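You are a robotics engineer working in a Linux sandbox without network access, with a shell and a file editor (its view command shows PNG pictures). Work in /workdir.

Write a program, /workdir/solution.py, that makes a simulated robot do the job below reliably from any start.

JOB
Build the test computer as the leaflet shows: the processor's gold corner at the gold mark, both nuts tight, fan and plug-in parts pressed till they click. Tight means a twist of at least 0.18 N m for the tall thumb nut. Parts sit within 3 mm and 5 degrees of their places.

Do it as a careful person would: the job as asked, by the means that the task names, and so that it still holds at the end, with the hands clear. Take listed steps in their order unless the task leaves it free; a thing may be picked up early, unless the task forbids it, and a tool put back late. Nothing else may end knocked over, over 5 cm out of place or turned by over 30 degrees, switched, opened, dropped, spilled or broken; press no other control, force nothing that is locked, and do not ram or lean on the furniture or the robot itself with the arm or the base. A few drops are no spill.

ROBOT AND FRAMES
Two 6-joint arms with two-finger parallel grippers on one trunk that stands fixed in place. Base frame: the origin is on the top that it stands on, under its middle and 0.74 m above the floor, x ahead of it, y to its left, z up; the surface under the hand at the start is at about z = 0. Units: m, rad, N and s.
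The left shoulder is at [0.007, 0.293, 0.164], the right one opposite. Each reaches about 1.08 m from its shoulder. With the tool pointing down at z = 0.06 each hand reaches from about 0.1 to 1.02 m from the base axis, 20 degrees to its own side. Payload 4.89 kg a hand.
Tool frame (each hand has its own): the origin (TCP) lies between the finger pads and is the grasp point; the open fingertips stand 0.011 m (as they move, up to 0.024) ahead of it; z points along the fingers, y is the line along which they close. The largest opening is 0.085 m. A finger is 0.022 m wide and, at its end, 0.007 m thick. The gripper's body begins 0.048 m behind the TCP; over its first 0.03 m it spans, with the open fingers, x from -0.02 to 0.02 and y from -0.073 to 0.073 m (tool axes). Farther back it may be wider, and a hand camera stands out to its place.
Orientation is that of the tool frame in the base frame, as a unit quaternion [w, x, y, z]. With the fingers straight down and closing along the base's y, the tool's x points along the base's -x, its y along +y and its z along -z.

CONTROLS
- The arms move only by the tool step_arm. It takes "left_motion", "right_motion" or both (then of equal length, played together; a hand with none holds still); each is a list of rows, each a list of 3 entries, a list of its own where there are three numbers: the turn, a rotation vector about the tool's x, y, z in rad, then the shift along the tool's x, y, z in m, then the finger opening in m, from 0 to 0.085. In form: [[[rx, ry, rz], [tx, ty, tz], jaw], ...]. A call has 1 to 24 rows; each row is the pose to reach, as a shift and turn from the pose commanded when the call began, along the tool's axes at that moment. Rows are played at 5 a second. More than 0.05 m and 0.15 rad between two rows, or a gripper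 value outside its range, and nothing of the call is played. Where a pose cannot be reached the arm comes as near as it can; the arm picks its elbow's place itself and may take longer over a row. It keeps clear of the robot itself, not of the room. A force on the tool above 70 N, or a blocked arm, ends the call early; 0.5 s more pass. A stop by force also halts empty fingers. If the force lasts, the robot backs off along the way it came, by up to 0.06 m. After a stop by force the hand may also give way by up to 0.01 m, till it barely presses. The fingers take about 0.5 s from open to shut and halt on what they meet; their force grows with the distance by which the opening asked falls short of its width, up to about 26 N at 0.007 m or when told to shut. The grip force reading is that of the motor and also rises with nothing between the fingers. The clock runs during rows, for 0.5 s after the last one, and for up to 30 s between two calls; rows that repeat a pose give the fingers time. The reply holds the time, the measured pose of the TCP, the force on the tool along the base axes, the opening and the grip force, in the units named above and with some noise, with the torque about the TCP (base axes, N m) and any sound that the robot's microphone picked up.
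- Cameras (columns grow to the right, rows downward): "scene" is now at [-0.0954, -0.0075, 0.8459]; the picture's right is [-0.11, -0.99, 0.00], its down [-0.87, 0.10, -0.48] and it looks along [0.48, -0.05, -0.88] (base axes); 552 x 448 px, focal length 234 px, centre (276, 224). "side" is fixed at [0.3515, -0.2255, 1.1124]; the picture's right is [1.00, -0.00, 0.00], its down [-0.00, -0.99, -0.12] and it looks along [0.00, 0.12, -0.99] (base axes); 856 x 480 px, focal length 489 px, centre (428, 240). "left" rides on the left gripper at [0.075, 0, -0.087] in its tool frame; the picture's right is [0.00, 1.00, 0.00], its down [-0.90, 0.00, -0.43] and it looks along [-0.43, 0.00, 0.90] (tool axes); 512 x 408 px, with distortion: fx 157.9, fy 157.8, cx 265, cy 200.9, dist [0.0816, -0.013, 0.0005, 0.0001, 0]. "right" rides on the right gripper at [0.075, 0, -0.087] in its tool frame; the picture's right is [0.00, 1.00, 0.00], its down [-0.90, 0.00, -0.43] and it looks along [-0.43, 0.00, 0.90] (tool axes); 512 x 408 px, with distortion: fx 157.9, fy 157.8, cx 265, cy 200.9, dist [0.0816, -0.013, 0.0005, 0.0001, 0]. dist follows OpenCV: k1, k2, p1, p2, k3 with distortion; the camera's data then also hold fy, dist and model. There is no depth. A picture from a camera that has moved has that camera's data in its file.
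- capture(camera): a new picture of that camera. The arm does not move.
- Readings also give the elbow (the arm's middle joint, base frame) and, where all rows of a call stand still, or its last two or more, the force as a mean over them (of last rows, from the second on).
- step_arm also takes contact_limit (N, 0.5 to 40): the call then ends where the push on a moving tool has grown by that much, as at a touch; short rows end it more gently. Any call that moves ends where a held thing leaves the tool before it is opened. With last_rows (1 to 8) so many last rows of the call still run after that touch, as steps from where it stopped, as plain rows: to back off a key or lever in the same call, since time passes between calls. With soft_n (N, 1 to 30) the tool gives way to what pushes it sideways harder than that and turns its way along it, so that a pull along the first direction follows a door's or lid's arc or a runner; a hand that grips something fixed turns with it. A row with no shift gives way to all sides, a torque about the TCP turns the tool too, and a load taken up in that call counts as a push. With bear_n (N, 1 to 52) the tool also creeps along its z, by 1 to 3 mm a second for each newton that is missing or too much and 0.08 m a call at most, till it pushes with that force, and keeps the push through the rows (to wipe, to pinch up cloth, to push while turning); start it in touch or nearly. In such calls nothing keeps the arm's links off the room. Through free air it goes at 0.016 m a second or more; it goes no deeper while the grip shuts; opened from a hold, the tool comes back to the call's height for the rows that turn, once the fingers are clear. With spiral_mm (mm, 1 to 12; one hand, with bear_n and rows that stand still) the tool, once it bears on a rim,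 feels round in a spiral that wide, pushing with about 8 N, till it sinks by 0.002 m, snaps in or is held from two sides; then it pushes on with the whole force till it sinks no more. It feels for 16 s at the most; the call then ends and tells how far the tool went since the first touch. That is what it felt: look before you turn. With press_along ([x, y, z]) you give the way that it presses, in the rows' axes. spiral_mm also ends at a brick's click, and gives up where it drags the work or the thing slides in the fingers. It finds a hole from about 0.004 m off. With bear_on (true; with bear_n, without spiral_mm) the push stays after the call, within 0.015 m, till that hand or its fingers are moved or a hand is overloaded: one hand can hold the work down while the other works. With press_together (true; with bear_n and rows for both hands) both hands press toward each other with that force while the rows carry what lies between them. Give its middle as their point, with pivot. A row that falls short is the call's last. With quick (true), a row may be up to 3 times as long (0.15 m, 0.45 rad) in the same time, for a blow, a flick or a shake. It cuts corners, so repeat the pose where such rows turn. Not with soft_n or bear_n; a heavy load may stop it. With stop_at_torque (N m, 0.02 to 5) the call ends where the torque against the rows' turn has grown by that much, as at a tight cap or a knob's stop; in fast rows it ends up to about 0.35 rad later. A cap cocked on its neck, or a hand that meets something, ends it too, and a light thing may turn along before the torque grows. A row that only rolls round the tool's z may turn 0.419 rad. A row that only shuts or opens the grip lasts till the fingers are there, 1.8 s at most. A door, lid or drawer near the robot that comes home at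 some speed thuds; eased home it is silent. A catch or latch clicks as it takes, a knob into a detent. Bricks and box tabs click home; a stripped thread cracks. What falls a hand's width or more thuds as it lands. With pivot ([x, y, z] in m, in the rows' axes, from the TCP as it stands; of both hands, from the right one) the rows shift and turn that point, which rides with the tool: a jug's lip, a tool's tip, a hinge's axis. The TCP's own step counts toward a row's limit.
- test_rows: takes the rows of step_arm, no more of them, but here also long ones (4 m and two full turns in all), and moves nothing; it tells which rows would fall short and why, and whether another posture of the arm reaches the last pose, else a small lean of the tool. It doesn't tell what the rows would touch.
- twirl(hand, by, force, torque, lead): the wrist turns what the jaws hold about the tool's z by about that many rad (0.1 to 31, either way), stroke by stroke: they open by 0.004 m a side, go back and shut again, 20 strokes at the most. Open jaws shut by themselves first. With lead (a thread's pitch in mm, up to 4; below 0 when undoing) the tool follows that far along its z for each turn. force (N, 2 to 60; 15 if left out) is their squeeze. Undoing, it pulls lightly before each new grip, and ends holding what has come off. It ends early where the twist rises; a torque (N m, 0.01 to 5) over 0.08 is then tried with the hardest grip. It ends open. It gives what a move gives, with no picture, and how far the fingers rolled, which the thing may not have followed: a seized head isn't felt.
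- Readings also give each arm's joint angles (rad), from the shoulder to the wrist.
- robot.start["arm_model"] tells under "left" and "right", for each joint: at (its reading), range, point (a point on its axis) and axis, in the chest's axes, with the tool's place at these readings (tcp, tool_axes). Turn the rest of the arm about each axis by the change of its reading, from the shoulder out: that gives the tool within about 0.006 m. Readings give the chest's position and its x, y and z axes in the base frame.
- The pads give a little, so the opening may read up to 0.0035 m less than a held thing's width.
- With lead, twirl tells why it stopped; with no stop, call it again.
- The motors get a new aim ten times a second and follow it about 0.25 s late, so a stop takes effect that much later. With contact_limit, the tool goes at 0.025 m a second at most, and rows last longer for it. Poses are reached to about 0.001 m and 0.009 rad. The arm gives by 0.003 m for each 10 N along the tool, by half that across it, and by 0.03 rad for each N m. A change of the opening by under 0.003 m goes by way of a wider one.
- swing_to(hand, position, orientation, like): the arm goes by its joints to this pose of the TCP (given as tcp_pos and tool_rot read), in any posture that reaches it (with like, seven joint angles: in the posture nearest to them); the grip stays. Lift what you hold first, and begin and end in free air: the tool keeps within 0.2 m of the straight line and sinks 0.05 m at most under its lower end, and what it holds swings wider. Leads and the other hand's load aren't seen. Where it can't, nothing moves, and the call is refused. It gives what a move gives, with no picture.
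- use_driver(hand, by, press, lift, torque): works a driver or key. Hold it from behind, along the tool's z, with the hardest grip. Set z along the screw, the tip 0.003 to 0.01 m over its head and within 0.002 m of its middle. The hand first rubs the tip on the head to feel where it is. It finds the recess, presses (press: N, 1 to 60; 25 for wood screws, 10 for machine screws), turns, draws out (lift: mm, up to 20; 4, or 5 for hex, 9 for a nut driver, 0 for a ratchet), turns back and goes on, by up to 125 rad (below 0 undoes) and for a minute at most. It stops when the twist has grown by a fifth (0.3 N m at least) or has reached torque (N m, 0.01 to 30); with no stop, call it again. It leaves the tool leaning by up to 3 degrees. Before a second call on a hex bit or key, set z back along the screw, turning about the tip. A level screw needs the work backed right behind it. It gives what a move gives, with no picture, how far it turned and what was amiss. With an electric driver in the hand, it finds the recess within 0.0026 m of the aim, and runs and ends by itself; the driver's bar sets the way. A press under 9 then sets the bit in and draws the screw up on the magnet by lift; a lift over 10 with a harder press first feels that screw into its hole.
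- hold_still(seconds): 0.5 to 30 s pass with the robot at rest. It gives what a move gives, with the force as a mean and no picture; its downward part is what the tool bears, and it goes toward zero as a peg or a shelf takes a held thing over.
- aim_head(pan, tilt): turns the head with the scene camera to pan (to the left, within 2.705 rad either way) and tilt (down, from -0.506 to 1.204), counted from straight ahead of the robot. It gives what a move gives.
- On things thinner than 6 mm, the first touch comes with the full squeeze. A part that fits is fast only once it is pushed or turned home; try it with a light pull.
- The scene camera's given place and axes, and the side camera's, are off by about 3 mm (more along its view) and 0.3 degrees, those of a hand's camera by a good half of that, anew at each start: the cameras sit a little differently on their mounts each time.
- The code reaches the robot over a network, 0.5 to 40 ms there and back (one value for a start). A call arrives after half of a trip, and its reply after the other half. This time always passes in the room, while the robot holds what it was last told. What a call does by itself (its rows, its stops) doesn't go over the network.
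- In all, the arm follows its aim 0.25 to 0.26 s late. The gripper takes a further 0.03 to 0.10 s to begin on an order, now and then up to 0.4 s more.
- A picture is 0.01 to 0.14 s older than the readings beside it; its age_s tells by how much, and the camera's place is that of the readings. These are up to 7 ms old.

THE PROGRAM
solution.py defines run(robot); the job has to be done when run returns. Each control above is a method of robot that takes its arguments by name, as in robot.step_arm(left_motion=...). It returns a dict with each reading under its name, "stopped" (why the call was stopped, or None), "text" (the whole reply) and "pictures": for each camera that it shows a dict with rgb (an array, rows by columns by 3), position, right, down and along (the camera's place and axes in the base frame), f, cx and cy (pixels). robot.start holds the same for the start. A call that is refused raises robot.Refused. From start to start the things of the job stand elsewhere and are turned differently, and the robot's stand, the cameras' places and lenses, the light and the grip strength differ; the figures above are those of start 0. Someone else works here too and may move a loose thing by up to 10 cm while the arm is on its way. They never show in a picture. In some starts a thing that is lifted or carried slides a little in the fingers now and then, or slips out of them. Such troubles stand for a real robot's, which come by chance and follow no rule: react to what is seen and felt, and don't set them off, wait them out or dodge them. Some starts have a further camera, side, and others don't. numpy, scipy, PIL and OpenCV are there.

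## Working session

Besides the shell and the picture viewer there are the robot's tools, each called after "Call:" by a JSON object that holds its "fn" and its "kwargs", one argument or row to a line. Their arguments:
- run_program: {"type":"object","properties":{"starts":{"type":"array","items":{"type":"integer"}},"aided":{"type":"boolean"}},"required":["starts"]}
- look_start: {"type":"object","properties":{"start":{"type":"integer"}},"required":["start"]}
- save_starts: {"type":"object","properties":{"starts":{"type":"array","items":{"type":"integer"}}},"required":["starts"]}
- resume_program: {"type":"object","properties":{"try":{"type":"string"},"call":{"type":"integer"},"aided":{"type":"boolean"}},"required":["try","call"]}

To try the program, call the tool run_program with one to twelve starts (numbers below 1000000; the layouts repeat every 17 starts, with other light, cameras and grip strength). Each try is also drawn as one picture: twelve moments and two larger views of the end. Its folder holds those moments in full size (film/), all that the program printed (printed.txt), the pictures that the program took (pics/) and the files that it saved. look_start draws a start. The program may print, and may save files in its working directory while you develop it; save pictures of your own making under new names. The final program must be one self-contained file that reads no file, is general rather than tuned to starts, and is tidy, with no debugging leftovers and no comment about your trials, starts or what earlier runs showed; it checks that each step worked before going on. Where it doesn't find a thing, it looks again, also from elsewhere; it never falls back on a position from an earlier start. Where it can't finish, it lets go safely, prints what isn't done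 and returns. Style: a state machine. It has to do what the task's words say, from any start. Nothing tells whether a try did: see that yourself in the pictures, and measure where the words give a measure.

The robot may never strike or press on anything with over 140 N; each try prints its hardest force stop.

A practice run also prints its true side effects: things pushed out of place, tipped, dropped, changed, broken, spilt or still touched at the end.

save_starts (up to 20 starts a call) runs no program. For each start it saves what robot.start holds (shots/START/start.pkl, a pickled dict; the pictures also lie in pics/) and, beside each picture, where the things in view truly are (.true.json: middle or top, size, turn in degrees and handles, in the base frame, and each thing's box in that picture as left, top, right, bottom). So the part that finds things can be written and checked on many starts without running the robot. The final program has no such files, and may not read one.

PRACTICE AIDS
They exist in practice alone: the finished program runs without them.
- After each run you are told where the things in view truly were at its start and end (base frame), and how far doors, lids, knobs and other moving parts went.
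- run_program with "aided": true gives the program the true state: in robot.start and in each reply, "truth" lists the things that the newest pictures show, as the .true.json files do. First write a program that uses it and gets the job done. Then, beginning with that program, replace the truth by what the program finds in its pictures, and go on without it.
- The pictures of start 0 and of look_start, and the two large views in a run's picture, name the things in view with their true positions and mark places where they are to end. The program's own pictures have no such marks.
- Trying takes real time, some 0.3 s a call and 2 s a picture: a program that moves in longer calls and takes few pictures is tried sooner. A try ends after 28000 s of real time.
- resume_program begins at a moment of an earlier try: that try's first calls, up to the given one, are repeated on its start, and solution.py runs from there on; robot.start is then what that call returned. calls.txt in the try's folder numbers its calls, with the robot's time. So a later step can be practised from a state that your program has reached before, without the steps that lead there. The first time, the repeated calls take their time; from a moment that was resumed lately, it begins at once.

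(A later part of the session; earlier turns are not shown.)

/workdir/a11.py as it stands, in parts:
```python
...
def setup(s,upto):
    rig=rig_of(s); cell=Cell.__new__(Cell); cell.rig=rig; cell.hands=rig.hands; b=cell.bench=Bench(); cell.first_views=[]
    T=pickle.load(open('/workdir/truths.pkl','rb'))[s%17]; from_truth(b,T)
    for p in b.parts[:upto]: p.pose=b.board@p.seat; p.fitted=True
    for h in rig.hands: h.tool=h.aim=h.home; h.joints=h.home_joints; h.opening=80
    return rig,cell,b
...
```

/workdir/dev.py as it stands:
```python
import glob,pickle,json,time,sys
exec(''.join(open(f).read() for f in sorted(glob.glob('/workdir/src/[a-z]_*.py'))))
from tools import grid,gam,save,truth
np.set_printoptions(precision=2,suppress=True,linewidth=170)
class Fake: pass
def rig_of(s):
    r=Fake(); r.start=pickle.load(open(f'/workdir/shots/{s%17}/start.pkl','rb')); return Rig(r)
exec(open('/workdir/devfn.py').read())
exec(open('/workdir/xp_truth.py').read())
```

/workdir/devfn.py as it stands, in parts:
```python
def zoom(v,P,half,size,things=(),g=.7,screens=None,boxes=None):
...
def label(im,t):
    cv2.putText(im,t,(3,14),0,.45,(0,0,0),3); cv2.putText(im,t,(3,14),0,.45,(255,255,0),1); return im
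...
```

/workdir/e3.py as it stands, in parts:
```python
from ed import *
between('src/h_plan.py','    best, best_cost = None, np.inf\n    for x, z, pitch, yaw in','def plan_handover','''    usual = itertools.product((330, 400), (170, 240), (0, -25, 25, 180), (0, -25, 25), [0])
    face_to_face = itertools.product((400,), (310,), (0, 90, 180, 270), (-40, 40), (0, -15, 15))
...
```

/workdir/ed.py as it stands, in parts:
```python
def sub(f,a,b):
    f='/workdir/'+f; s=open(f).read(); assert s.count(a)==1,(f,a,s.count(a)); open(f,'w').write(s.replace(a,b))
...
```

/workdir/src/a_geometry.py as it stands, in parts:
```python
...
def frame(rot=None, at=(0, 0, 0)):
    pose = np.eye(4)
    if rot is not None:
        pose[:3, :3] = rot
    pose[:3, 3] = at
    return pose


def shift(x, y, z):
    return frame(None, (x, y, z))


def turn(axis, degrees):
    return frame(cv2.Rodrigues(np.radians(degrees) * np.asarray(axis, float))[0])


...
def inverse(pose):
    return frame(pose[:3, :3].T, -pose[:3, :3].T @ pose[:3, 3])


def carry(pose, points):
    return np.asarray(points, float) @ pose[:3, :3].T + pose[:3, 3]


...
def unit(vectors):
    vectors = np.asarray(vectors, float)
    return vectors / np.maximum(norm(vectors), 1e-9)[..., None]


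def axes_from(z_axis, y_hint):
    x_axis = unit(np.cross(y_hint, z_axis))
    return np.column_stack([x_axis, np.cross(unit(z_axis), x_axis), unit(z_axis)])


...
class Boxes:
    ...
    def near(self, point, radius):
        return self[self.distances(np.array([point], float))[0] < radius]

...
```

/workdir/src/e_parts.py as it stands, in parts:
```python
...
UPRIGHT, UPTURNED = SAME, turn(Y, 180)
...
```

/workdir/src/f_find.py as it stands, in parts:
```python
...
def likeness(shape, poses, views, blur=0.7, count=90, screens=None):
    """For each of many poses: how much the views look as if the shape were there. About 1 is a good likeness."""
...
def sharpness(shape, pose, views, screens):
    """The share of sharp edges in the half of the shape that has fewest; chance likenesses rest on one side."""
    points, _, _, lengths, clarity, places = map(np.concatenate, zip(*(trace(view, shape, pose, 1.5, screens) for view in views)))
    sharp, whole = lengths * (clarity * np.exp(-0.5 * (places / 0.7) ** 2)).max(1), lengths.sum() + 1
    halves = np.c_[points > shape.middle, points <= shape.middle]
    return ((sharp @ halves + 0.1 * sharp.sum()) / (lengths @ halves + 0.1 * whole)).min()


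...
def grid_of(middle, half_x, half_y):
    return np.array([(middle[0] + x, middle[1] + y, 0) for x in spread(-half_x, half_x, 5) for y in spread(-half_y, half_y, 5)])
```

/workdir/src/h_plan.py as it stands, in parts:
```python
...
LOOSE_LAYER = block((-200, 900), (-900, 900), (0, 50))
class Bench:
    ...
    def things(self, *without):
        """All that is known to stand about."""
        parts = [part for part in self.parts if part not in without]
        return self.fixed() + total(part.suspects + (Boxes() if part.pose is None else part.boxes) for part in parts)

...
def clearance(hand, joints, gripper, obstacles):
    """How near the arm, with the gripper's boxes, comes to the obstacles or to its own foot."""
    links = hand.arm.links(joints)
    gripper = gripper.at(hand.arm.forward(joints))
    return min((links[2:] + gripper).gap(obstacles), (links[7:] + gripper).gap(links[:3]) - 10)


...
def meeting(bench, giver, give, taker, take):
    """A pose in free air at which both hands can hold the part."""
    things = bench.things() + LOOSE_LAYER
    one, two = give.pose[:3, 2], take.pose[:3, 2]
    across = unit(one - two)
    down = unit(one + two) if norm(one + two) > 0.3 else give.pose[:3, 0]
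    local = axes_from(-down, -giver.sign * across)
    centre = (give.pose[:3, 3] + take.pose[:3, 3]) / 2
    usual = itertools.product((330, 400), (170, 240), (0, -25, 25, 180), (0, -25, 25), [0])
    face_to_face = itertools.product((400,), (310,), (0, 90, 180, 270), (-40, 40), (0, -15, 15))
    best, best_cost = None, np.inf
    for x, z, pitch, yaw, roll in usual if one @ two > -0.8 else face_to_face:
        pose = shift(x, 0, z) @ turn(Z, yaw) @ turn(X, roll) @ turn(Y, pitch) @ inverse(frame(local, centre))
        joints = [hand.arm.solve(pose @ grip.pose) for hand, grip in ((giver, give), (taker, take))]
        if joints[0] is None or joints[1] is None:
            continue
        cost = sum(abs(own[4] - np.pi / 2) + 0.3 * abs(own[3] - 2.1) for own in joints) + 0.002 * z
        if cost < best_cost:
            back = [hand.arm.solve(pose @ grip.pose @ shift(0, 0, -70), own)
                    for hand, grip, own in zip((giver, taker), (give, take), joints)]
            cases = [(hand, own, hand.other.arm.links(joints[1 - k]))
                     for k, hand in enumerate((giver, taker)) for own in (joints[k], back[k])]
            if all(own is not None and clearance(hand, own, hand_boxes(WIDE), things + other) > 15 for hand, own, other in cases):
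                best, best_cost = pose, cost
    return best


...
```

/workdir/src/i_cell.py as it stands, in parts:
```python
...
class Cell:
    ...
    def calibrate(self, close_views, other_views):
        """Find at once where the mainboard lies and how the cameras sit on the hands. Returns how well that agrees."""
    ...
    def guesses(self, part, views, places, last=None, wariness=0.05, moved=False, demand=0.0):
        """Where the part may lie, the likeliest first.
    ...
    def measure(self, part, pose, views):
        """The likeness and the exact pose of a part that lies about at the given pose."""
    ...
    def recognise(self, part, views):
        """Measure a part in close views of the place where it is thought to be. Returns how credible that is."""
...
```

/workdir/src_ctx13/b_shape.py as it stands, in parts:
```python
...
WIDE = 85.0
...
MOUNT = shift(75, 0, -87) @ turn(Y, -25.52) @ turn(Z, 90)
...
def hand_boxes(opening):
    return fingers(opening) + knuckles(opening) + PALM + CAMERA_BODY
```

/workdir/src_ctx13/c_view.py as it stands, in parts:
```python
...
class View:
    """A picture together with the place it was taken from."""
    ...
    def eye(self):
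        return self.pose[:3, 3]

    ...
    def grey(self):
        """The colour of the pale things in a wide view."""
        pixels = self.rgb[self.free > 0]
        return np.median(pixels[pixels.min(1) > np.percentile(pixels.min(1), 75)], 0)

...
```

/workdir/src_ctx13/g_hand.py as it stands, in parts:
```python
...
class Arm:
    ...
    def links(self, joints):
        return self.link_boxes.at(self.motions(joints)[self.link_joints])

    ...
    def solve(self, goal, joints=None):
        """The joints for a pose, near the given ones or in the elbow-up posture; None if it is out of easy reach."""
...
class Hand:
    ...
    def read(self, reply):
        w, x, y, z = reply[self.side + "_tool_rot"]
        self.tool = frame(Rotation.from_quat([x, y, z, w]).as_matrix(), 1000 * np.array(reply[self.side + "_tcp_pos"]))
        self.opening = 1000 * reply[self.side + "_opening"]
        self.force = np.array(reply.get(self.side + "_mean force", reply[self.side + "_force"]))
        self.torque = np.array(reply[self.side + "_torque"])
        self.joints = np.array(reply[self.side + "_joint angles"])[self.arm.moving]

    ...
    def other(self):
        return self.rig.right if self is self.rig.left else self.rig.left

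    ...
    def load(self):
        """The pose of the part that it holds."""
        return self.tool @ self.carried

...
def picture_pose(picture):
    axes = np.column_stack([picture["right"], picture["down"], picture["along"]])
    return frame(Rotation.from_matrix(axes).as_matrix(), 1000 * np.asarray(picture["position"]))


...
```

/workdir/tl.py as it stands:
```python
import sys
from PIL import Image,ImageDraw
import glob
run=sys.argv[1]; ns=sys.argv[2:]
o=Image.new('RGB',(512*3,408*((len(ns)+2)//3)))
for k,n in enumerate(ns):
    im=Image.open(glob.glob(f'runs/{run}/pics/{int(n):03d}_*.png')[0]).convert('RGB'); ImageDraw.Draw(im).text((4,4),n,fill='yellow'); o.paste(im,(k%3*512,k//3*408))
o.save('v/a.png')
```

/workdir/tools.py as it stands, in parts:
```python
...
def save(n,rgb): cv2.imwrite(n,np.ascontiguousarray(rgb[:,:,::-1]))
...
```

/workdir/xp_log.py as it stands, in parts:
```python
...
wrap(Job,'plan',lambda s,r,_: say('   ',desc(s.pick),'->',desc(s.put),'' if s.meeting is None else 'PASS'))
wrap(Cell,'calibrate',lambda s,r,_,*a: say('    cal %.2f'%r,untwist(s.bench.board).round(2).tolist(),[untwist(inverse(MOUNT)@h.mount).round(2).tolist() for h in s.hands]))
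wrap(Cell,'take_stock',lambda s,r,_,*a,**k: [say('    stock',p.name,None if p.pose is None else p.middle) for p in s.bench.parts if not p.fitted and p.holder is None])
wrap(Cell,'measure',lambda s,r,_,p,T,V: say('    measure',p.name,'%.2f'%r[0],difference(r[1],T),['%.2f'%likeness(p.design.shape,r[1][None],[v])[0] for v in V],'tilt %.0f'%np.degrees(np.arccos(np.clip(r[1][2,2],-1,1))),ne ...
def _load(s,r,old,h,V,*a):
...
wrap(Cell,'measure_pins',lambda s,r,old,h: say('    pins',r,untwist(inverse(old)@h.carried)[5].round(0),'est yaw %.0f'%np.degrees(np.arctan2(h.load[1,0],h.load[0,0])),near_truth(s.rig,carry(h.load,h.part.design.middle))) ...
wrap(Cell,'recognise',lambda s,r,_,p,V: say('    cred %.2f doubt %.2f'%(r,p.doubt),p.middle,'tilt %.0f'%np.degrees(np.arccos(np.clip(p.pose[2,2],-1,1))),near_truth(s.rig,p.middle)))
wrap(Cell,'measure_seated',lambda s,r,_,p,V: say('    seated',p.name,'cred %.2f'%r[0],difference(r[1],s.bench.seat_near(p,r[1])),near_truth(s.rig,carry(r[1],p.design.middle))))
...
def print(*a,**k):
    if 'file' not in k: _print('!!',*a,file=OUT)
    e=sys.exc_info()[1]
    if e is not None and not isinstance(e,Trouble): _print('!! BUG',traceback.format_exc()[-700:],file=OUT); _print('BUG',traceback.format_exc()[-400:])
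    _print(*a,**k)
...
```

View /workdir/v/a.png

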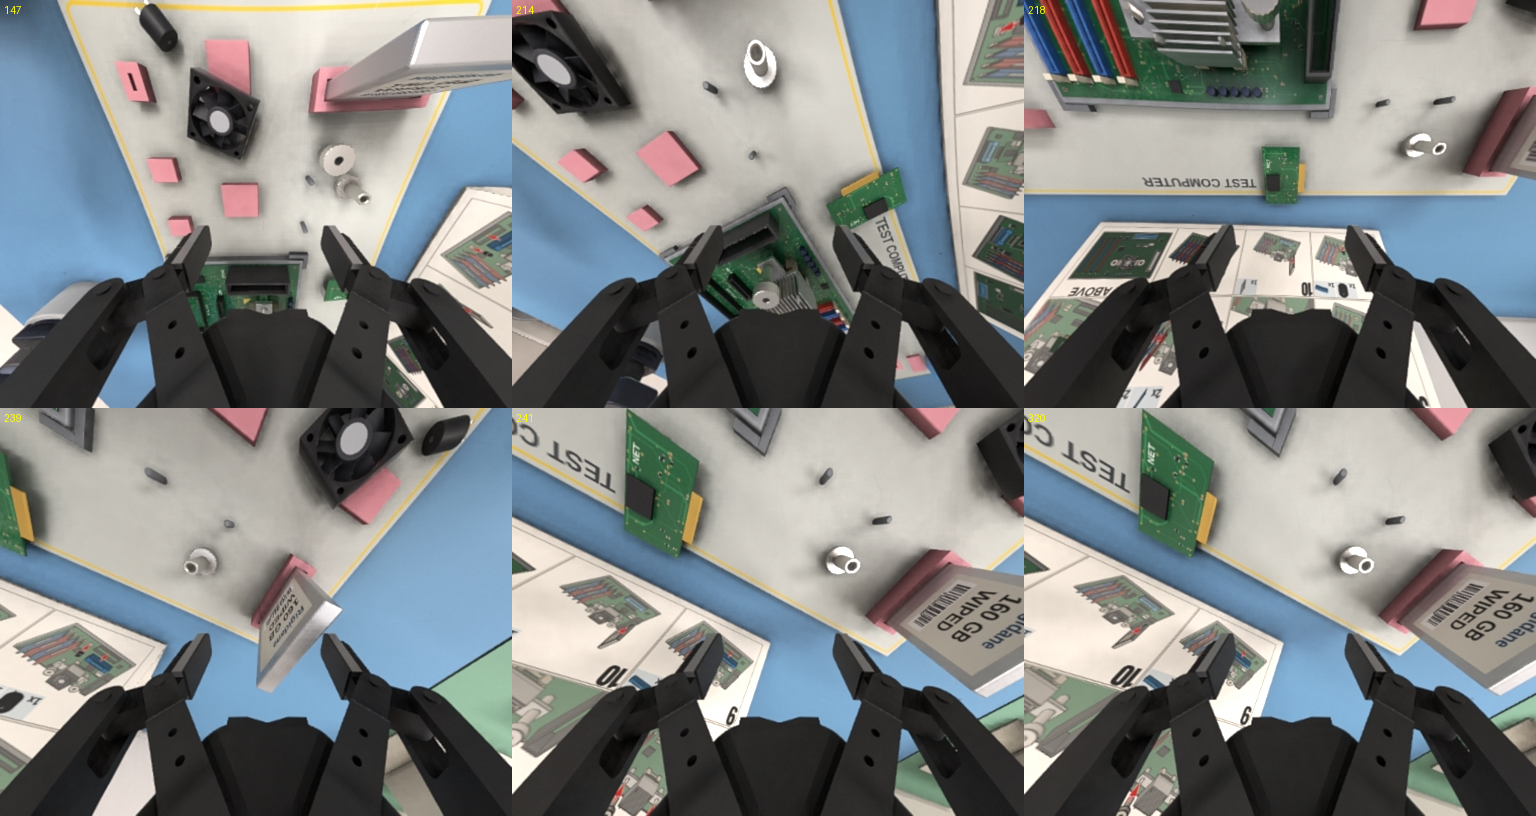

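```bash
cd /workdir && ls runs/029_start116/pics | grep png | sort -n | head -24 | tr '\n' ' '; python3 tl.py 029_start116 0 51 86 117 122 131; cat > a12.py <<'P'
exec(open('/workdir/a11.py').read().split("if __name__")[0])
import collections
for s in (14,1,0):
    rig,cell,b=setup(s,4); p=b.parts[4]; things=b.things()+LOOSE_LAYER
    give=[g for g in p.design.special if g.pose[2,2]>.99][0]; takes=[g for g in p.design.grips if g.pose[2,2]<-.99][:24:6]
    for giver in rig.hands:
      C=collections.Counter()
      for take in takes:
        taker=giver.other; one,two=give.pose[:3,2],take.pose[:3,2]; across=unit(one-two); down=give.pose[:3,0]; local=axes_from(-down,-giver.sign*across); centre=(give.pose[:3,3]+take.pose[:3,3])/2
        for x,z,pitch,yaw in itertools.product((260,330,400),(240,310,400),(0,90,180,270),(-40,-20,0,20,40)):
            pose=shift(x,0,z)@turn(Z,yaw)@turn(Y,pitch)@inverse(frame(local,centre))
            J=[h.arm.solve(pose@g.pose) for h,g in((giver,give),(taker,take))]
            if any(j is None for j in J): continue
            back=[h.arm.solve(pose@g.pose@shift(0,0,-70),o) for h,g,o in zip((giver,taker),(give,take),J)]
            cases=[(h,o,h.other.arm.links(J[1-k])) for k,h in enumerate((giver,taker)) for o in(J[k],back[k])]
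            if all(o is not None and clearance(h,o,hand_boxes(WIDE),things+ot)>15 for h,o,ot in cases): C[(x,z,yaw)]+=1
      print(s,giver.side,dict(C))
P
export OMP_NUM_THREADS=1 OPENBLAS_NUM_THREADS=1; timeout 400 python3 a12.py 2>&1 | tail -20 | cut -c1-700
```

```text
000_left.png 000_right.png 000_scene.png 000_side.png 003_left.png 004_right.png 008_left.png 011_left.png 013_left.png 015_left.png 018_left.png 020_left.png 022_left.png 024_left.png 028_right.png 031_right.png 033_right.png 035_right.png 039_right.png 042_right.png 044_right.png 047_right.png 051_left.png 053_left.png 14 left {}
14 right {}
1 left {(400, 400, 40): 11, (400, 400, -40): 11}
1 right {(400, 400, -40): 11, (400, 400, 40): 11}
0 left {(400, 400, 40): 11, (400, 400, -40): 11}
0 right {(400, 400, -40): 11, (400, 400, 40): 11}
```

View /workdir/v/a.png

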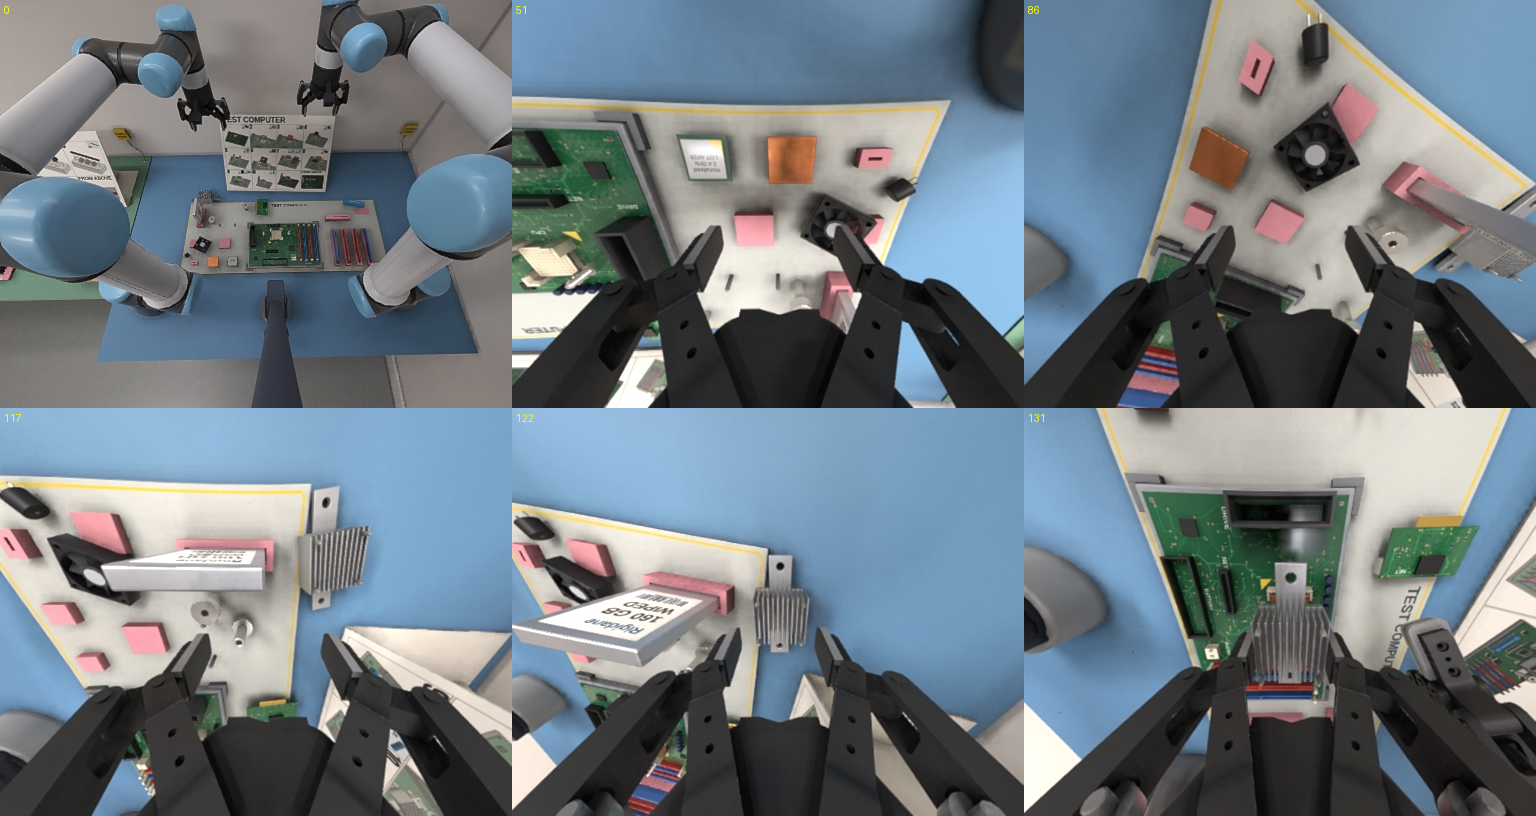

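```bash
cd /workdir && cat > a12.py <<'P'
exec(open('/workdir/a11.py').read().split("if __name__")[0])
import collections
S=[setup(s,4) for s in (14,10,2,1,0,8)]
rig,cell,b=S[0]; p=b.parts[4]; TH=[x[2].things()+LOOSE_LAYER for x in S]
give=[g for g in p.design.special if g.pose[2,2]>.99][0]; take=[g for g in p.design.grips if g.pose[2,2]<-.99][int(sys.argv[1])]
giver=rig.hands[int(sys.argv[2])]; C={}
taker=giver.other; one,two=give.pose[:3,2],take.pose[:3,2]; across=unit(one-two); down=give.pose[:3,0]; local=axes_from(-down,-giver.sign*across); centre=(give.pose[:3,3]+take.pose[:3,3])/2
for x,z,yaw,roll in itertools.product((300,380,460),(330,420,510),(-60,-40,0,40,60),(-50,-25,0,25,50)):
    ok=np.zeros(len(S),int); cost=9
    for pitch in (0,90,180,270):
        pose=shift(x,0,z)@turn(Z,yaw)@turn(X,roll)@turn(Y,pitch)@inverse(frame(local,centre))
        J=[h.arm.solve(pose@g.pose) for h,g in((giver,give),(taker,take))]
        if any(j is None for j in J): break
        back=[h.arm.solve(pose@g.pose@shift(0,0,-70),o) for h,g,o in zip((giver,taker),(give,take),J)]
        cases=[(h,o,h.other.arm.links(J[1-k])) for k,h in enumerate((giver,taker)) for o in(J[k],back[k])]
        for n,things in enumerate(TH):
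            ok[n]+=all(o is not None and clearance(h,o,hand_boxes(WIDE),things+ot)>15 for h,o,ot in cases)
        cost=sum(abs(own[4] - np.pi / 2) + 0.3 * abs(own[3] - 2.1) for own in J)
    if ok.min()>0: print((x,z,yaw,roll),ok,'%.1f'%cost,np.round([J[0][[2,4]],J[1][[2,4]]],1).tolist())
P
export OMP_NUM_THREADS=1 OPENBLAS_NUM_THREADS=1; timeout 400 python3 a12.py 0 0 2>&1 | tail -50 | cut -c1-200 > /tmp/o1 & timeout 400 python3 a12.py 7 1 2>&1 | tail -50 | cut -c1-40 | tr '\n' ';' > /tmp/o2; wait; cat /tmp/o1; cat /tmp/o2
```

```text
Traceback (most recent call last):
  File "/workdir/a12.py", line 19, in <module>
    if ok.min()>0: print((x,z,yaw,roll),ok,'%.1f'%cost,np.round([J[0][[2,4]],J[1][[2,4]]],1).tolist())
                                                                             ~~~~^^^^^^^
TypeError: 'NoneType' object is not subscriptable
(300, 420, 40, 25) [4 4 4 4 4 4] 2.1 [[1;(300, 510, -60, 25) [4 4 4 4 4 4] 2.4 [[;Traceback (most recent call last):;  File "/workdir/a12.py", line 19, in <m;    if ok.min()>0: print((x,z,yaw,roll),;                                        ;TypeError: 'NoneType' object is not subs;
```

```bash
cd /workdir && python3 - <<'P'
s=open('a12.py').read()
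s=s.replace("if any(j is None for j in J): break","if any(j is None for j in J): continue\n        JJ=J").replace("np.round([J[0][[2,4]],J[1][[2,4]]],1)","np.round([JJ[0][[2,4]],JJ[1][[2,4]]],1)")
open('a12.py','w').write(s)
P
export OMP_NUM_THREADS=1 OPENBLAS_NUM_THREADS=1; timeout 400 python3 a12.py 0 0 2>&1 | tail -70 | cut -c1-200 > /tmp/o1 & timeout 400 python3 a12.py 7 1 2>&1 | tail -70 | cut -c1-38 | tr '\n' ';' > /tmp/o2; wait; cat /tmp/o1; cat /tmp/o2
```

```text
(300, 330, 0, 25) [1 1 1 1 1 1] 3.1 [[2.4, 0.5], [2.2, 0.5]]
(300, 420, 0, -25) [1 1 1 1 1 1] 3.2 [[2.2, 0.5], [2.2, 0.5]]
(300, 420, 0, 25) [1 1 1 1 1 1] 3.2 [[2.2, 0.5], [2.2, 0.5]]
(300, 420, 40, 25) [3 3 3 3 3 3] 2.1 [[2.3, 1.4], [1.7, 0.6]]
(300, 510, -60, 25) [4 4 4 4 4 4] 2.4 [[1.0, 0.8], [2.3, 2.0]]
(300, 510, -40, 25) [3 3 3 3 3 3] 2.3 [[1.3, 0.6], [2.4, 1.4]]
(300, 510, 0, -50) [1 1 1 1 1 1] 2.4 [[2.1, 0.9], [1.6, 0.9]]
(300, 510, 0, 50) [1 1 1 1 1 1] 2.4 [[1.6, 0.9], [2.1, 0.9]]
(300, 510, 40, -25) [3 3 3 3 3 3] 2.3 [[2.4, 1.4], [1.3, 0.6]]
(300, 510, 40, 0) [3 3 3 3 3 3] 2.4 [[2.4, 1.3], [1.4, 0.5]]
(300, 510, 40, 25) [3 3 3 3 3 3] 2.1 [[2.1, 1.4], [1.5, 0.6]]
(300, 510, 60, -25) [4 4 4 4 4 4] 2.4 [[2.3, 2.0], [1.0, 0.8]]
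(380, 330, 0, 25) [1 1 1 1 1 1] 3.1 [[2.2, 0.4], [2.0, 0.4]]
(380, 420, -40, 0) [3 3 3 3 3 3] 2.6 [[1.4, 0.6], [2.5, 1.1]]
(380, 420, 0, -25) [1 1 1 1 1 1] 3.2 [[2.0, 0.4], [2.1, 0.4]]
(380, 420, 0, 25) [1 1 1 1 1 1] 3.2 [[2.1, 0.4], [2.0, 0.4]]
(380, 420, 40, 0) [3 3 3 3 3 3] 2.6 [[2.5, 1.1], [1.4, 0.6]]
(380, 510, -40, 25) [4 4 4 4 4 4] 2.5 [[1.1, 0.7], [2.3, 1.2]]
(380, 510, 0, -50) [1 1 1 1 1 1] 2.4 [[1.9, 0.9], [1.5, 0.9]]
(380, 510, 40, -25) [4 4 4 4 4 4] 2.5 [[2.3, 1.2], [1.1, 0.7]]
(300, 330, 0, 25) [1 1 1 1 1 1] 3.1 [[;(300, 420, 0, -25) [2 2 2 2 2 2] 3.2 [;(300, 420, 0, 25) [1 1 1 1 1 1] 3.2 [[;(300, 420, 40, 25) [4 4 4 4 4 4] 2.1 [;(300, 510, -60, 25) [4 4 4 4 4 4] 2.4 ;(300, 510, -40, 25) [2 2 2 2 2 2] 2.3 ;(300, 510, 0, -50) [2 2 2 2 2 2] 2.4 [;(300, 510, 0, 50) [1 1 1 1 1 1] 2.4 [[;(300, 510, 40, -25) [4 4 4 4 4 4] 2.3 ;(300, 510, 40, 0) [3 3 3 3 3 3] 2.4 [[;(300, 510, 40, 25) [4 4 4 4 4 4] 2.1 [;(300, 510, 60, -25) [4 4 4 4 4 4] 2.4 ;(380, 330, 0, 25) [1 1 1 1 1 1] 3.1 [[;(380, 420, -40, 0) [3 3 3 3 3 3] 2.6 [;(380, 420, 0, -25) [2 2 2 2 2 2] 3.2 [;(380, 420, 0, 25) [1 1 1 1 1 1] 3.2 [[;(380, 420, 40, 0) [3 3 3 3 3 3] 2.6 [[;(380, 510, -40, 25) [3 3 3 3 3 3] 2.5 ;(380, 510, 0, -50) [2 2 2 2 2 2] 2.4 [;(380, 510, 40, -25) [4 4 4 4 4 4] 2.5 ;
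```

```bash
cd /workdir && python3 - <<'P'
from ed import *
sub('src/h_plan.py','''    face_to_face = itertools.product((400,), (310,), (0, 90, 180, 270), (-40, 40), (0, -15, 15))
''','''    face_to_face = (place + angles for place in ((400, 310), (380, 420), (300, 420))
                    for angles in itertools.product((0, 90, 180, 270), (-40, 40), (0, -15, 15, -25, 25)))
''')
sub('src/h_plan.py','for own in joints) + 0.002 * z\n','for own in joints) + 0.002 * z + (z > 400)\n')
P
cat > pl.py <<'P'
exec(open('/workdir/a11.py').read().split("if __name__")[0])
from PIL import Image
import os
def picview(rig,run,n,opening=85):
    f=[f for f in glob.glob(f'/workdir/runs/{run}/pics/{n:03d}_*.png') if 'left' in f or 'right' in f][0]; d=json.load(open(f[:-4]+'.json')); d['rgb']=np.array(Image.open(f).convert('RGB'))
    h=rig.left if 'left' in os.path.basename(f) else rig.right; h.opening=opening; h.other.tool=h.other.home
    v=View(d,h,picture_pose(d)@inverse(MOUNT),h.other.home_body); v.n=n; h.opening=80; return v
def numbers(run): return sorted({int(os.path.basename(f).split('_')[0]) for f in glob.glob(f'/workdir/runs/{run}/pics/*.png')})[1:]
def replay(run,s,upto):
    rig,cell,b=setup(s,0); N=numbers(run); V=[picview(rig,run,n) for n in N[:18]]
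    for v in V[:2]: v.hand.white=v.grey()
    close=[v for v in V[2:] if v.eye[2]<230][:6]; wide=[v for v in V[2:] if v.eye[2]>=230]
    a=cell.calibrate(close,V[:2]+wide); cell.first_views=close+wide
    for p in b.parts:
        if p.holder is not None: p.pose=b.kit@p.holder
    for p in b.parts[:upto]: p.pose=b.board@p.seat; p.fitted=True
    print('cal %.2f'%a,len(close),len(wide)); return rig,cell,b
P
cat > a13.py <<'P'
exec(open('/workdir/pl.py').read())
run='029_start116'; rig,cell,b=replay(run,116,4); p=b.parts[4]; true=shift(372,197,27)@UPTURNED@shift(*-p.design.middle); ims=[]
for ns in ((239,241),(318,320),(322,324),(330,332),(413,415),(459,461)):
    W=[picview(rig,run,n) for n in ns]
    p.pose=true; p.haunt=None; c=cell.recognise(p,W); T=p.pose
    m,T2=cell.measure(p,true,W); sc=b.things(p).near(p.middle,120)
    print(ns,'cred %.2f'%c,p.middle,'tilt %.0f'%np.degrees(np.arccos(T[2,2])),'| at true: merit %.2f sharp %.2f'%(m,sharpness(p.design.shape,T2,W,sc)),['%.2f'%likeness(p.design.shape,T2[None],[v])[0] for v in W],carry(T2,p.design.middle),flush=True)
    ims+=[label(zoom(v,(372,197,27),35,250,[(p.design.shape,T)],1),str(v.n)) for v in W]
save(np.vstack([np.hstack(ims[:6]),np.hstack(ims[6:])]),'a.png')
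W=[picview(rig,run,n) for n in (218,220,222,224)]; p.pose=None
print([(carry(T,p.design.middle).round(0),round(T[2,2],1)) for T in cell.guesses(p,W,grid_of((388,113),180,180),shift(388,113,8),0.08,True,0.7)])
P
export OMP_NUM_THREADS=1 OPENBLAS_NUM_THREADS=1; (timeout 400 python3 a11.py 2>&1 | tail -20 | cut -c1-300 > /tmp/o1 &  timeout 400 python3 a13.py 2>&1 | tail -20 | cut -c1-400; wait; cat /tmp/o1); grep -n "def save" -A4 tools.py
```

```text
cal 0.74 6 10
(239, 241) cred 0.62 [356.05 206.29  26.61] tilt 180 | at true: merit -0.01 sharp 0.04 ['-0.01', '-0.01'] [373.32 198.28  27.17]
(318, 320) cred 0.61 [356.03 205.95  26.76] tilt 180 | at true: merit -0.02 sharp 0.04 ['-0.00', '-0.03'] [374.49 197.58  28.8 ]
(322, 324) cred 0.73 [355.89 205.91  26.01] tilt 180 | at true: merit -0.01 sharp 0.04 ['0.00', '-0.03'] [372.37 197.99  25.99]
(330, 332) cred 0.74 [356.41 205.69  26.33] tilt 180 | at true: merit -0.01 sharp 0.05 ['0.01', '-0.03'] [372.55 197.78  27.23]
(413, 415) cred 0.66 [356.85 205.34  25.7 ] tilt 180 | at true: merit -0.00 sharp 0.04 ['0.01', '-0.02'] [373.98 196.91  25.67]
(459, 461) cred 0.63 [371.18 198.73  27.34] tilt 180 | at true: merit 0.63 sharp 0.64 ['0.67', '0.59'] [371.18 198.73  27.34]
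Traceback (most recent call last):
  File "/workdir/a13.py", line 9, in <module>
    save(np.vstack([np.hstack(ims[:6]),np.hstack(ims[6:])]),'a.png')
    ~~~~^^^^^^^^^^^^^^^^^^^^^^^^^^^^^^^^^^^^^^^^^^^^^^^^^^^^^^^^^^^^
  File "/workdir/tools.py", line 28, in save
    def save(n,rgb): cv2.imwrite(n,np.ascontiguousarray(rgb[:,:,::-1]))
                                                        ~~~^^^^^^^^^^
TypeError: string indices must be integers, not 'tuple'
14 4 None 409 [225, 184] [528, 552] [('left', 11.6, array([0., 0., 1.])), ('right', np.float64(25.4), array([ 0.,  0., -1.]))] 12.64804717083174 16.708541870117188
14 3 None 409 [225, 184] [552, 528] [('left', 11.6, array([0., 0., 1.])), ('right', np.float64(25.4), array([ 0.,  0., -1.]))] 13.009328240763763 16.26889395713806
0 4 None 471 [229, 242] [552, 552] [('left', 11.6, array([0., 0., 1.])), ('right', np.float64(25.4), array([ 0.,  0., -1.]))] 12.844713510571518 16.88351035118103
1 4 None 432 [225, 207] [552, 528] [('left', 11.6, array([0., 0., 1.])), ('right', np.float64(25.4), array([ 0.,  0., -1.]))] 12.639886442832212 15.508636474609375
28:def save(n,rgb): cv2.imwrite(n,np.ascontiguousarray(rgb[:,:,::-1]))
29-def crop(c,P,half,size,up=None):
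30-    """virtual pinhole view toward P, spanning +-half metres at P's distance"""
31-    P=np.array(P,float); d=P-c['position']; dist=np.linalg.norm(d); d/=dist
32-    up=-np.array(c['down'])*-1 if up is None else np.array(up,float)
```

```bash
cd /workdir && sed -n 10,160p src/b_shape.py; sed -i "s/save(np.vstack(\[np.hstack(ims\[:6\]),np.hstack(ims\[6:\])\]),'a.png')/save('v\/a.png',np.vstack([np.hstack(ims[:6]),np.hstack(ims[6:])]))/; s/true=shift(372,197,27)/true=shift(356,206,27)/; s/zoom(v,(372,197,27),35/zoom(v,p.middle,28/" a13.py; export OMP_NUM_THREADS=1 OPENBLAS_NUM_THREADS=1; timeout 400 python3 a13.py 2>&1 | tail -20 | cut -c1-400
```

```text
class Shape:
    """The model of a thing: solids, with points along their edges and on their coloured faces."""

    def __init__(self, step=2.0, face_step=2.5):
        self.step, self.face_step = step, face_step
        self.boxes = Boxes()
        self.edges = np.zeros((0, 16))  # point, tangent, two face normals, round side?, solid, weight, exact?
        self.faces = np.zeros((0, 9))   # point, normal, area, colour, solid
        self.prints = []                # grids of points, with their normals

    def _edge(self, start, end, one, two, weight, rounded=False, exact=True):
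        start, end = np.asarray(start, float), np.asarray(end, float)
        if weight:
            length = norm(end - start)
            points = start + spread(0, 1, self.step / length)[:, None] * (end - start)
            rest = np.r_[unit(end - start), one, two, rounded, len(self.boxes) - 1, weight * length / len(points), exact]
            self.edges = np.vstack([self.edges, np.c_[points, np.tile(rest, (len(points), 1))]])

    def _face(self, points, normals, area, colour):
        if colour is not None:
            rest = np.tile([area / len(points), colour, len(self.boxes) - 1], (len(points), 1))
            self.faces = np.vstack([self.faces, np.c_[points, np.broadcast_to(normals, points.shape), rest]])

    def box(self, xs, ys, zs, colour=None, weight=1.0):
        self.boxes += block(xs, ys, zs)
        middle, half = self.boxes.poses[-1, :3, 3], self.boxes.halves[-1]
        for k in range(3):
            along, one, two = np.eye(3)[[k, k - 1, k - 2]]
            for a, b in itertools.product((-1, 1), repeat=2):
                base = middle + half * (a * one + b * two)
                self._edge(base - half * along, base + half * along, a * one, b * two, weight)
            grid = np.array([a * one + b * two for a in spread(-half[k - 1], half[k - 1], self.face_step)
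                             for b in spread(-half[k - 2], half[k - 2], self.face_step)])
            for side in (-1, 1):
                self._face(middle + side * half * along + grid, side * along, 4 * half[k - 1] * half[k - 2], colour)
        return self

    def cylinder(self, x, y, radius, zs, colour=None, weight=1.0):
        self.boxes += block((x - 0.9 * radius, x + 0.9 * radius), (y - 0.9 * radius, y + 0.9 * radius), zs)
        angles = spread(0, 2 * np.pi, 2 * np.pi / (32 if radius > 4 else 16))
        outward = np.c_[np.cos(angles), np.sin(angles), 0 * angles]
        for one, two in zip(outward, np.roll(outward, 1, 0)):
            foot = (x, y, 0) + radius * unit(one + two)
            self._edge(foot + zs[0] * Z, foot + zs[1] * Z, one, two, weight, rounded=True)
        angles = spread(0, 2 * np.pi, min(self.face_step / radius, 1.0))
        outward = np.c_[np.cos(angles), np.sin(angles), 0 * angles]
        heights = spread(*zs, self.face_step)
        self._face(np.vstack([(x, y, z) + radius * outward for z in heights]), np.tile(outward, (len(heights), 1)),
                   2 * np.pi * radius * (zs[1] - zs[0]), colour)
        count = max(1, int(np.pi * (radius / self.face_step) ** 2))
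        angles, radii = 2.4 * np.arange(count), radius * np.sqrt((np.arange(count) + 0.3) / (count + 0.5))
        for z, side in zip(zs, (-1, 1)):
            self.ring(x, y, z, radius, side, weight, rim=True)
            self._face(np.c_[x + radii * np.cos(angles), y + radii * np.sin(angles), np.full(count, z)],
                       side * Z, np.pi * radius ** 2, colour)
        return self

    def ring(self, x, y, z, radius, side=1, weight=1.0, rim=False):
        """A circle on a face that looks along side * z."""
        for angle in spread(0, 2 * np.pi, min(self.step / radius, 0.6)):
            outward = np.array([np.cos(angle), np.sin(angle), 0])
            point, half = (x, y, z) + radius * outward, np.cross(Z, outward) * min(self.step, 0.6 * radius) / 2
            self._edge(point - half, point + half, side * Z, outward if rim else side * Z, weight)
        return self

    def paint(self, xs, ys, zs, colour, weight=1.0):
        """Give the faces within these limits another colour."""
        inside = block(xs, ys, zs).distances(self.faces[:, :3])[:, 0] <= 0
        self.faces[inside, 6] *= weight
        self.faces[inside, 7] = colour
        return self

    def hatch(self, xs, ys, z):
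        """Close lines along y on a face that looks up: they tell what the thing is, but not exactly where."""
        for k, x in enumerate(spread(*xs, 0.4)):
            y = np.interp(0.618 * k % 1, (0, 1), ys)
            self._edge((x, y - 1, z), (x, y + 1, z), Z, Z, 1.2, exact=False)
        return self

    def outline(self, xs, ys, zs, normal=Z):
        """A rectangle drawn on a face."""
        corners = np.unique(list(itertools.product(xs, ys, zs)), axis=0)[[0, 1, 3, 2]]
        for start, end in zip(corners, np.roll(corners, 1, 0)):
            self._edge(start, end, normal, normal, 1.0)
        return self

    def lettering(self, xs, ys, zs, normal):
        """Print on a face, by which the thing's sides can be told apart."""
        lines = [np.arange(limits[0], limits[-1] + 0.1, 1.5) for limits in (xs, ys, zs)]
        self.prints.append((np.stack(np.meshgrid(*lines, indexing="ij"), -1).squeeze(), normal))
        return self

    def _unhidden(self, points, solids, eye):
        crossed = self.boxes.crossed(points + 0.05 * unit(eye - points), eye)
        return ~(crossed & (np.arange(len(self.boxes)) != solids[:, None])).any(1)

    def edges_from(self, eye):
        """The edge points that can be seen from eye (in the shape's frame)."""
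        sight = unit(eye - self.edges[:, :3])
        one, two = (sight * self.edges[:, 6:9]).sum(1), (sight * self.edges[:, 9:12]).sum(1)
        edges = self.edges[np.where(self.edges[:, 12] > 0, one * two < 0, np.maximum(one, two) > 0.03)]
        return edges[self._unhidden(edges[:, :3], edges[:, 13], eye)]

    def faces_from(self, eye):
        """The face points that can be seen from eye, with the area that they show."""
        facing = (unit(eye - self.faces[:, :3]) * self.faces[:, 3:6]).sum(1)
        faces = self.faces[facing > 0.05]
        faces[:, 6] *= facing[facing > 0.05]
        return faces[self._unhidden(faces[:, :3], faces[:, 8], eye)]

    def size(self):
        low, high = self.boxes.bounds()
        return high.max(0) - low.min(0)

    def middle(self):
        return self.boxes.bounds()[0].min(0) + self.size / 2

    def colour(self):
        return np.bincount(self.faces[:, 7].astype(int), self.faces[:, 6]).argmax()

    @functools.lru_cache(maxsize=None)
    def sketch(self, direction, count):
        """As seen from one of the directions: so many points on edges, beside those along the edges, on faces and
        round the outline; the colours of the face points; the length of the edges and the area of the faces."""
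        sight = DIRECTIONS[direction]
        eye = self.middle + sight * (170 + max(self.size) / 2)
        edges, faces = self.edges_from(eye), self.faces_from(eye)
        outside = np.concatenate([edges[:, :3] + side * unit(np.cross(edges[:, 3:6], sight)) for side in (-5, 5)])
        outside = outside[~self.boxes.grown(2.5).crossed(2 * outside - eye, eye).any(1)]
        # The far edges of a face that is seen almost edge-on merge with its near ones.
        distinct = np.clip(np.maximum(edges[:, 6:9] @ sight, edges[:, 9:12] @ sight) / 0.3 + 2 * edges[:, 12], 0.05, 1)
        sums = [np.cumsum(distinct * edges[:, 14] * norm(np.cross(edges[:, 3:6], sight))), np.cumsum(faces[:, 6]), np.arange(len(outside))]
        edges, faces, outside = (points[np.searchsorted(upto, spread(0, 1, 1 / count) * upto[-1])]
                                 for points, upto in zip((edges, faces, outside), sums))
        points = np.r_[edges[:, :3], edges[:, :3] + edges[:, 3:6], faces[:, :3], outside[::2]].T.astype(np.float32)
        return points, faces[:, 7].astype(np.int32), sums[0][-1], sums[1][-1]


# ----------------------------------------------------------------------------
# The hand
# ----------------------------------------------------------------------------

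WIDE = 85.0
DOWN = turn(Y, 180)
MOUNT = shift(75, 0, -87) @ turn(Y, -25.52) @ turn(Z, 90)
PALM = (block((-12, 12), (-22, 22), (-70, -48)) + block((-19, 19), (-40, 40), (-100, -66))
        + rod((0, 0, -150), (0, 0, -97), 39) + block((-59, -33), (-18, 18), (-119, -83)))
CAMERA_BODY = (block((-21, 21), (-16, 16), (-26, 3)).at(MOUNT) + beam((30, 0, -135), (80, 0, -105), 7, 8, y_hint=Y))
cal 0.74 6 10
(239, 241) cred 0.55 [356.05 206.3   26.63] tilt 180 | at true: merit 0.55 sharp 0.64 ['0.49', '0.60'] [356.05 206.3   26.63]
(318, 320) cred 0.59 [356.02 205.96  26.79] tilt 180 | at true: merit 0.59 sharp 0.63 ['0.54', '0.62'] [356.02 205.96  26.79]
(322, 324) cred 0.69 [355.87 205.92  26.02] tilt 180 | at true: merit 0.69 sharp 0.77 ['0.70', '0.66'] [355.87 205.92  26.02]
(330, 332) cred 0.69 [356.41 205.69  26.37] tilt 180 | at true: merit 0.69 sharp 0.78 ['0.69', '0.67'] [356.41 205.7   26.36]
(413, 415) cred 0.64 [356.84 205.35  25.71] tilt 180 | at true: merit 0.64 sharp 0.70 ['0.67', '0.60'] [356.84 205.35  25.72]
(459, 461) cred 0.62 [371.14 198.73  27.34] tilt 180 | at true: merit -0.01 sharp 0.04 ['-0.01', '-0.01'] [357.61 206.59  28.43]
[(array([356., 206.,  27.]), np.float64(-1.0)), (array([407.,  -1.,  23.]), np.float64(-0.2)), (array([250., 104.,  24.]), np.float64(0.6)), (array([334.,  40.,  25.]), np.float64(0.2))]
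```

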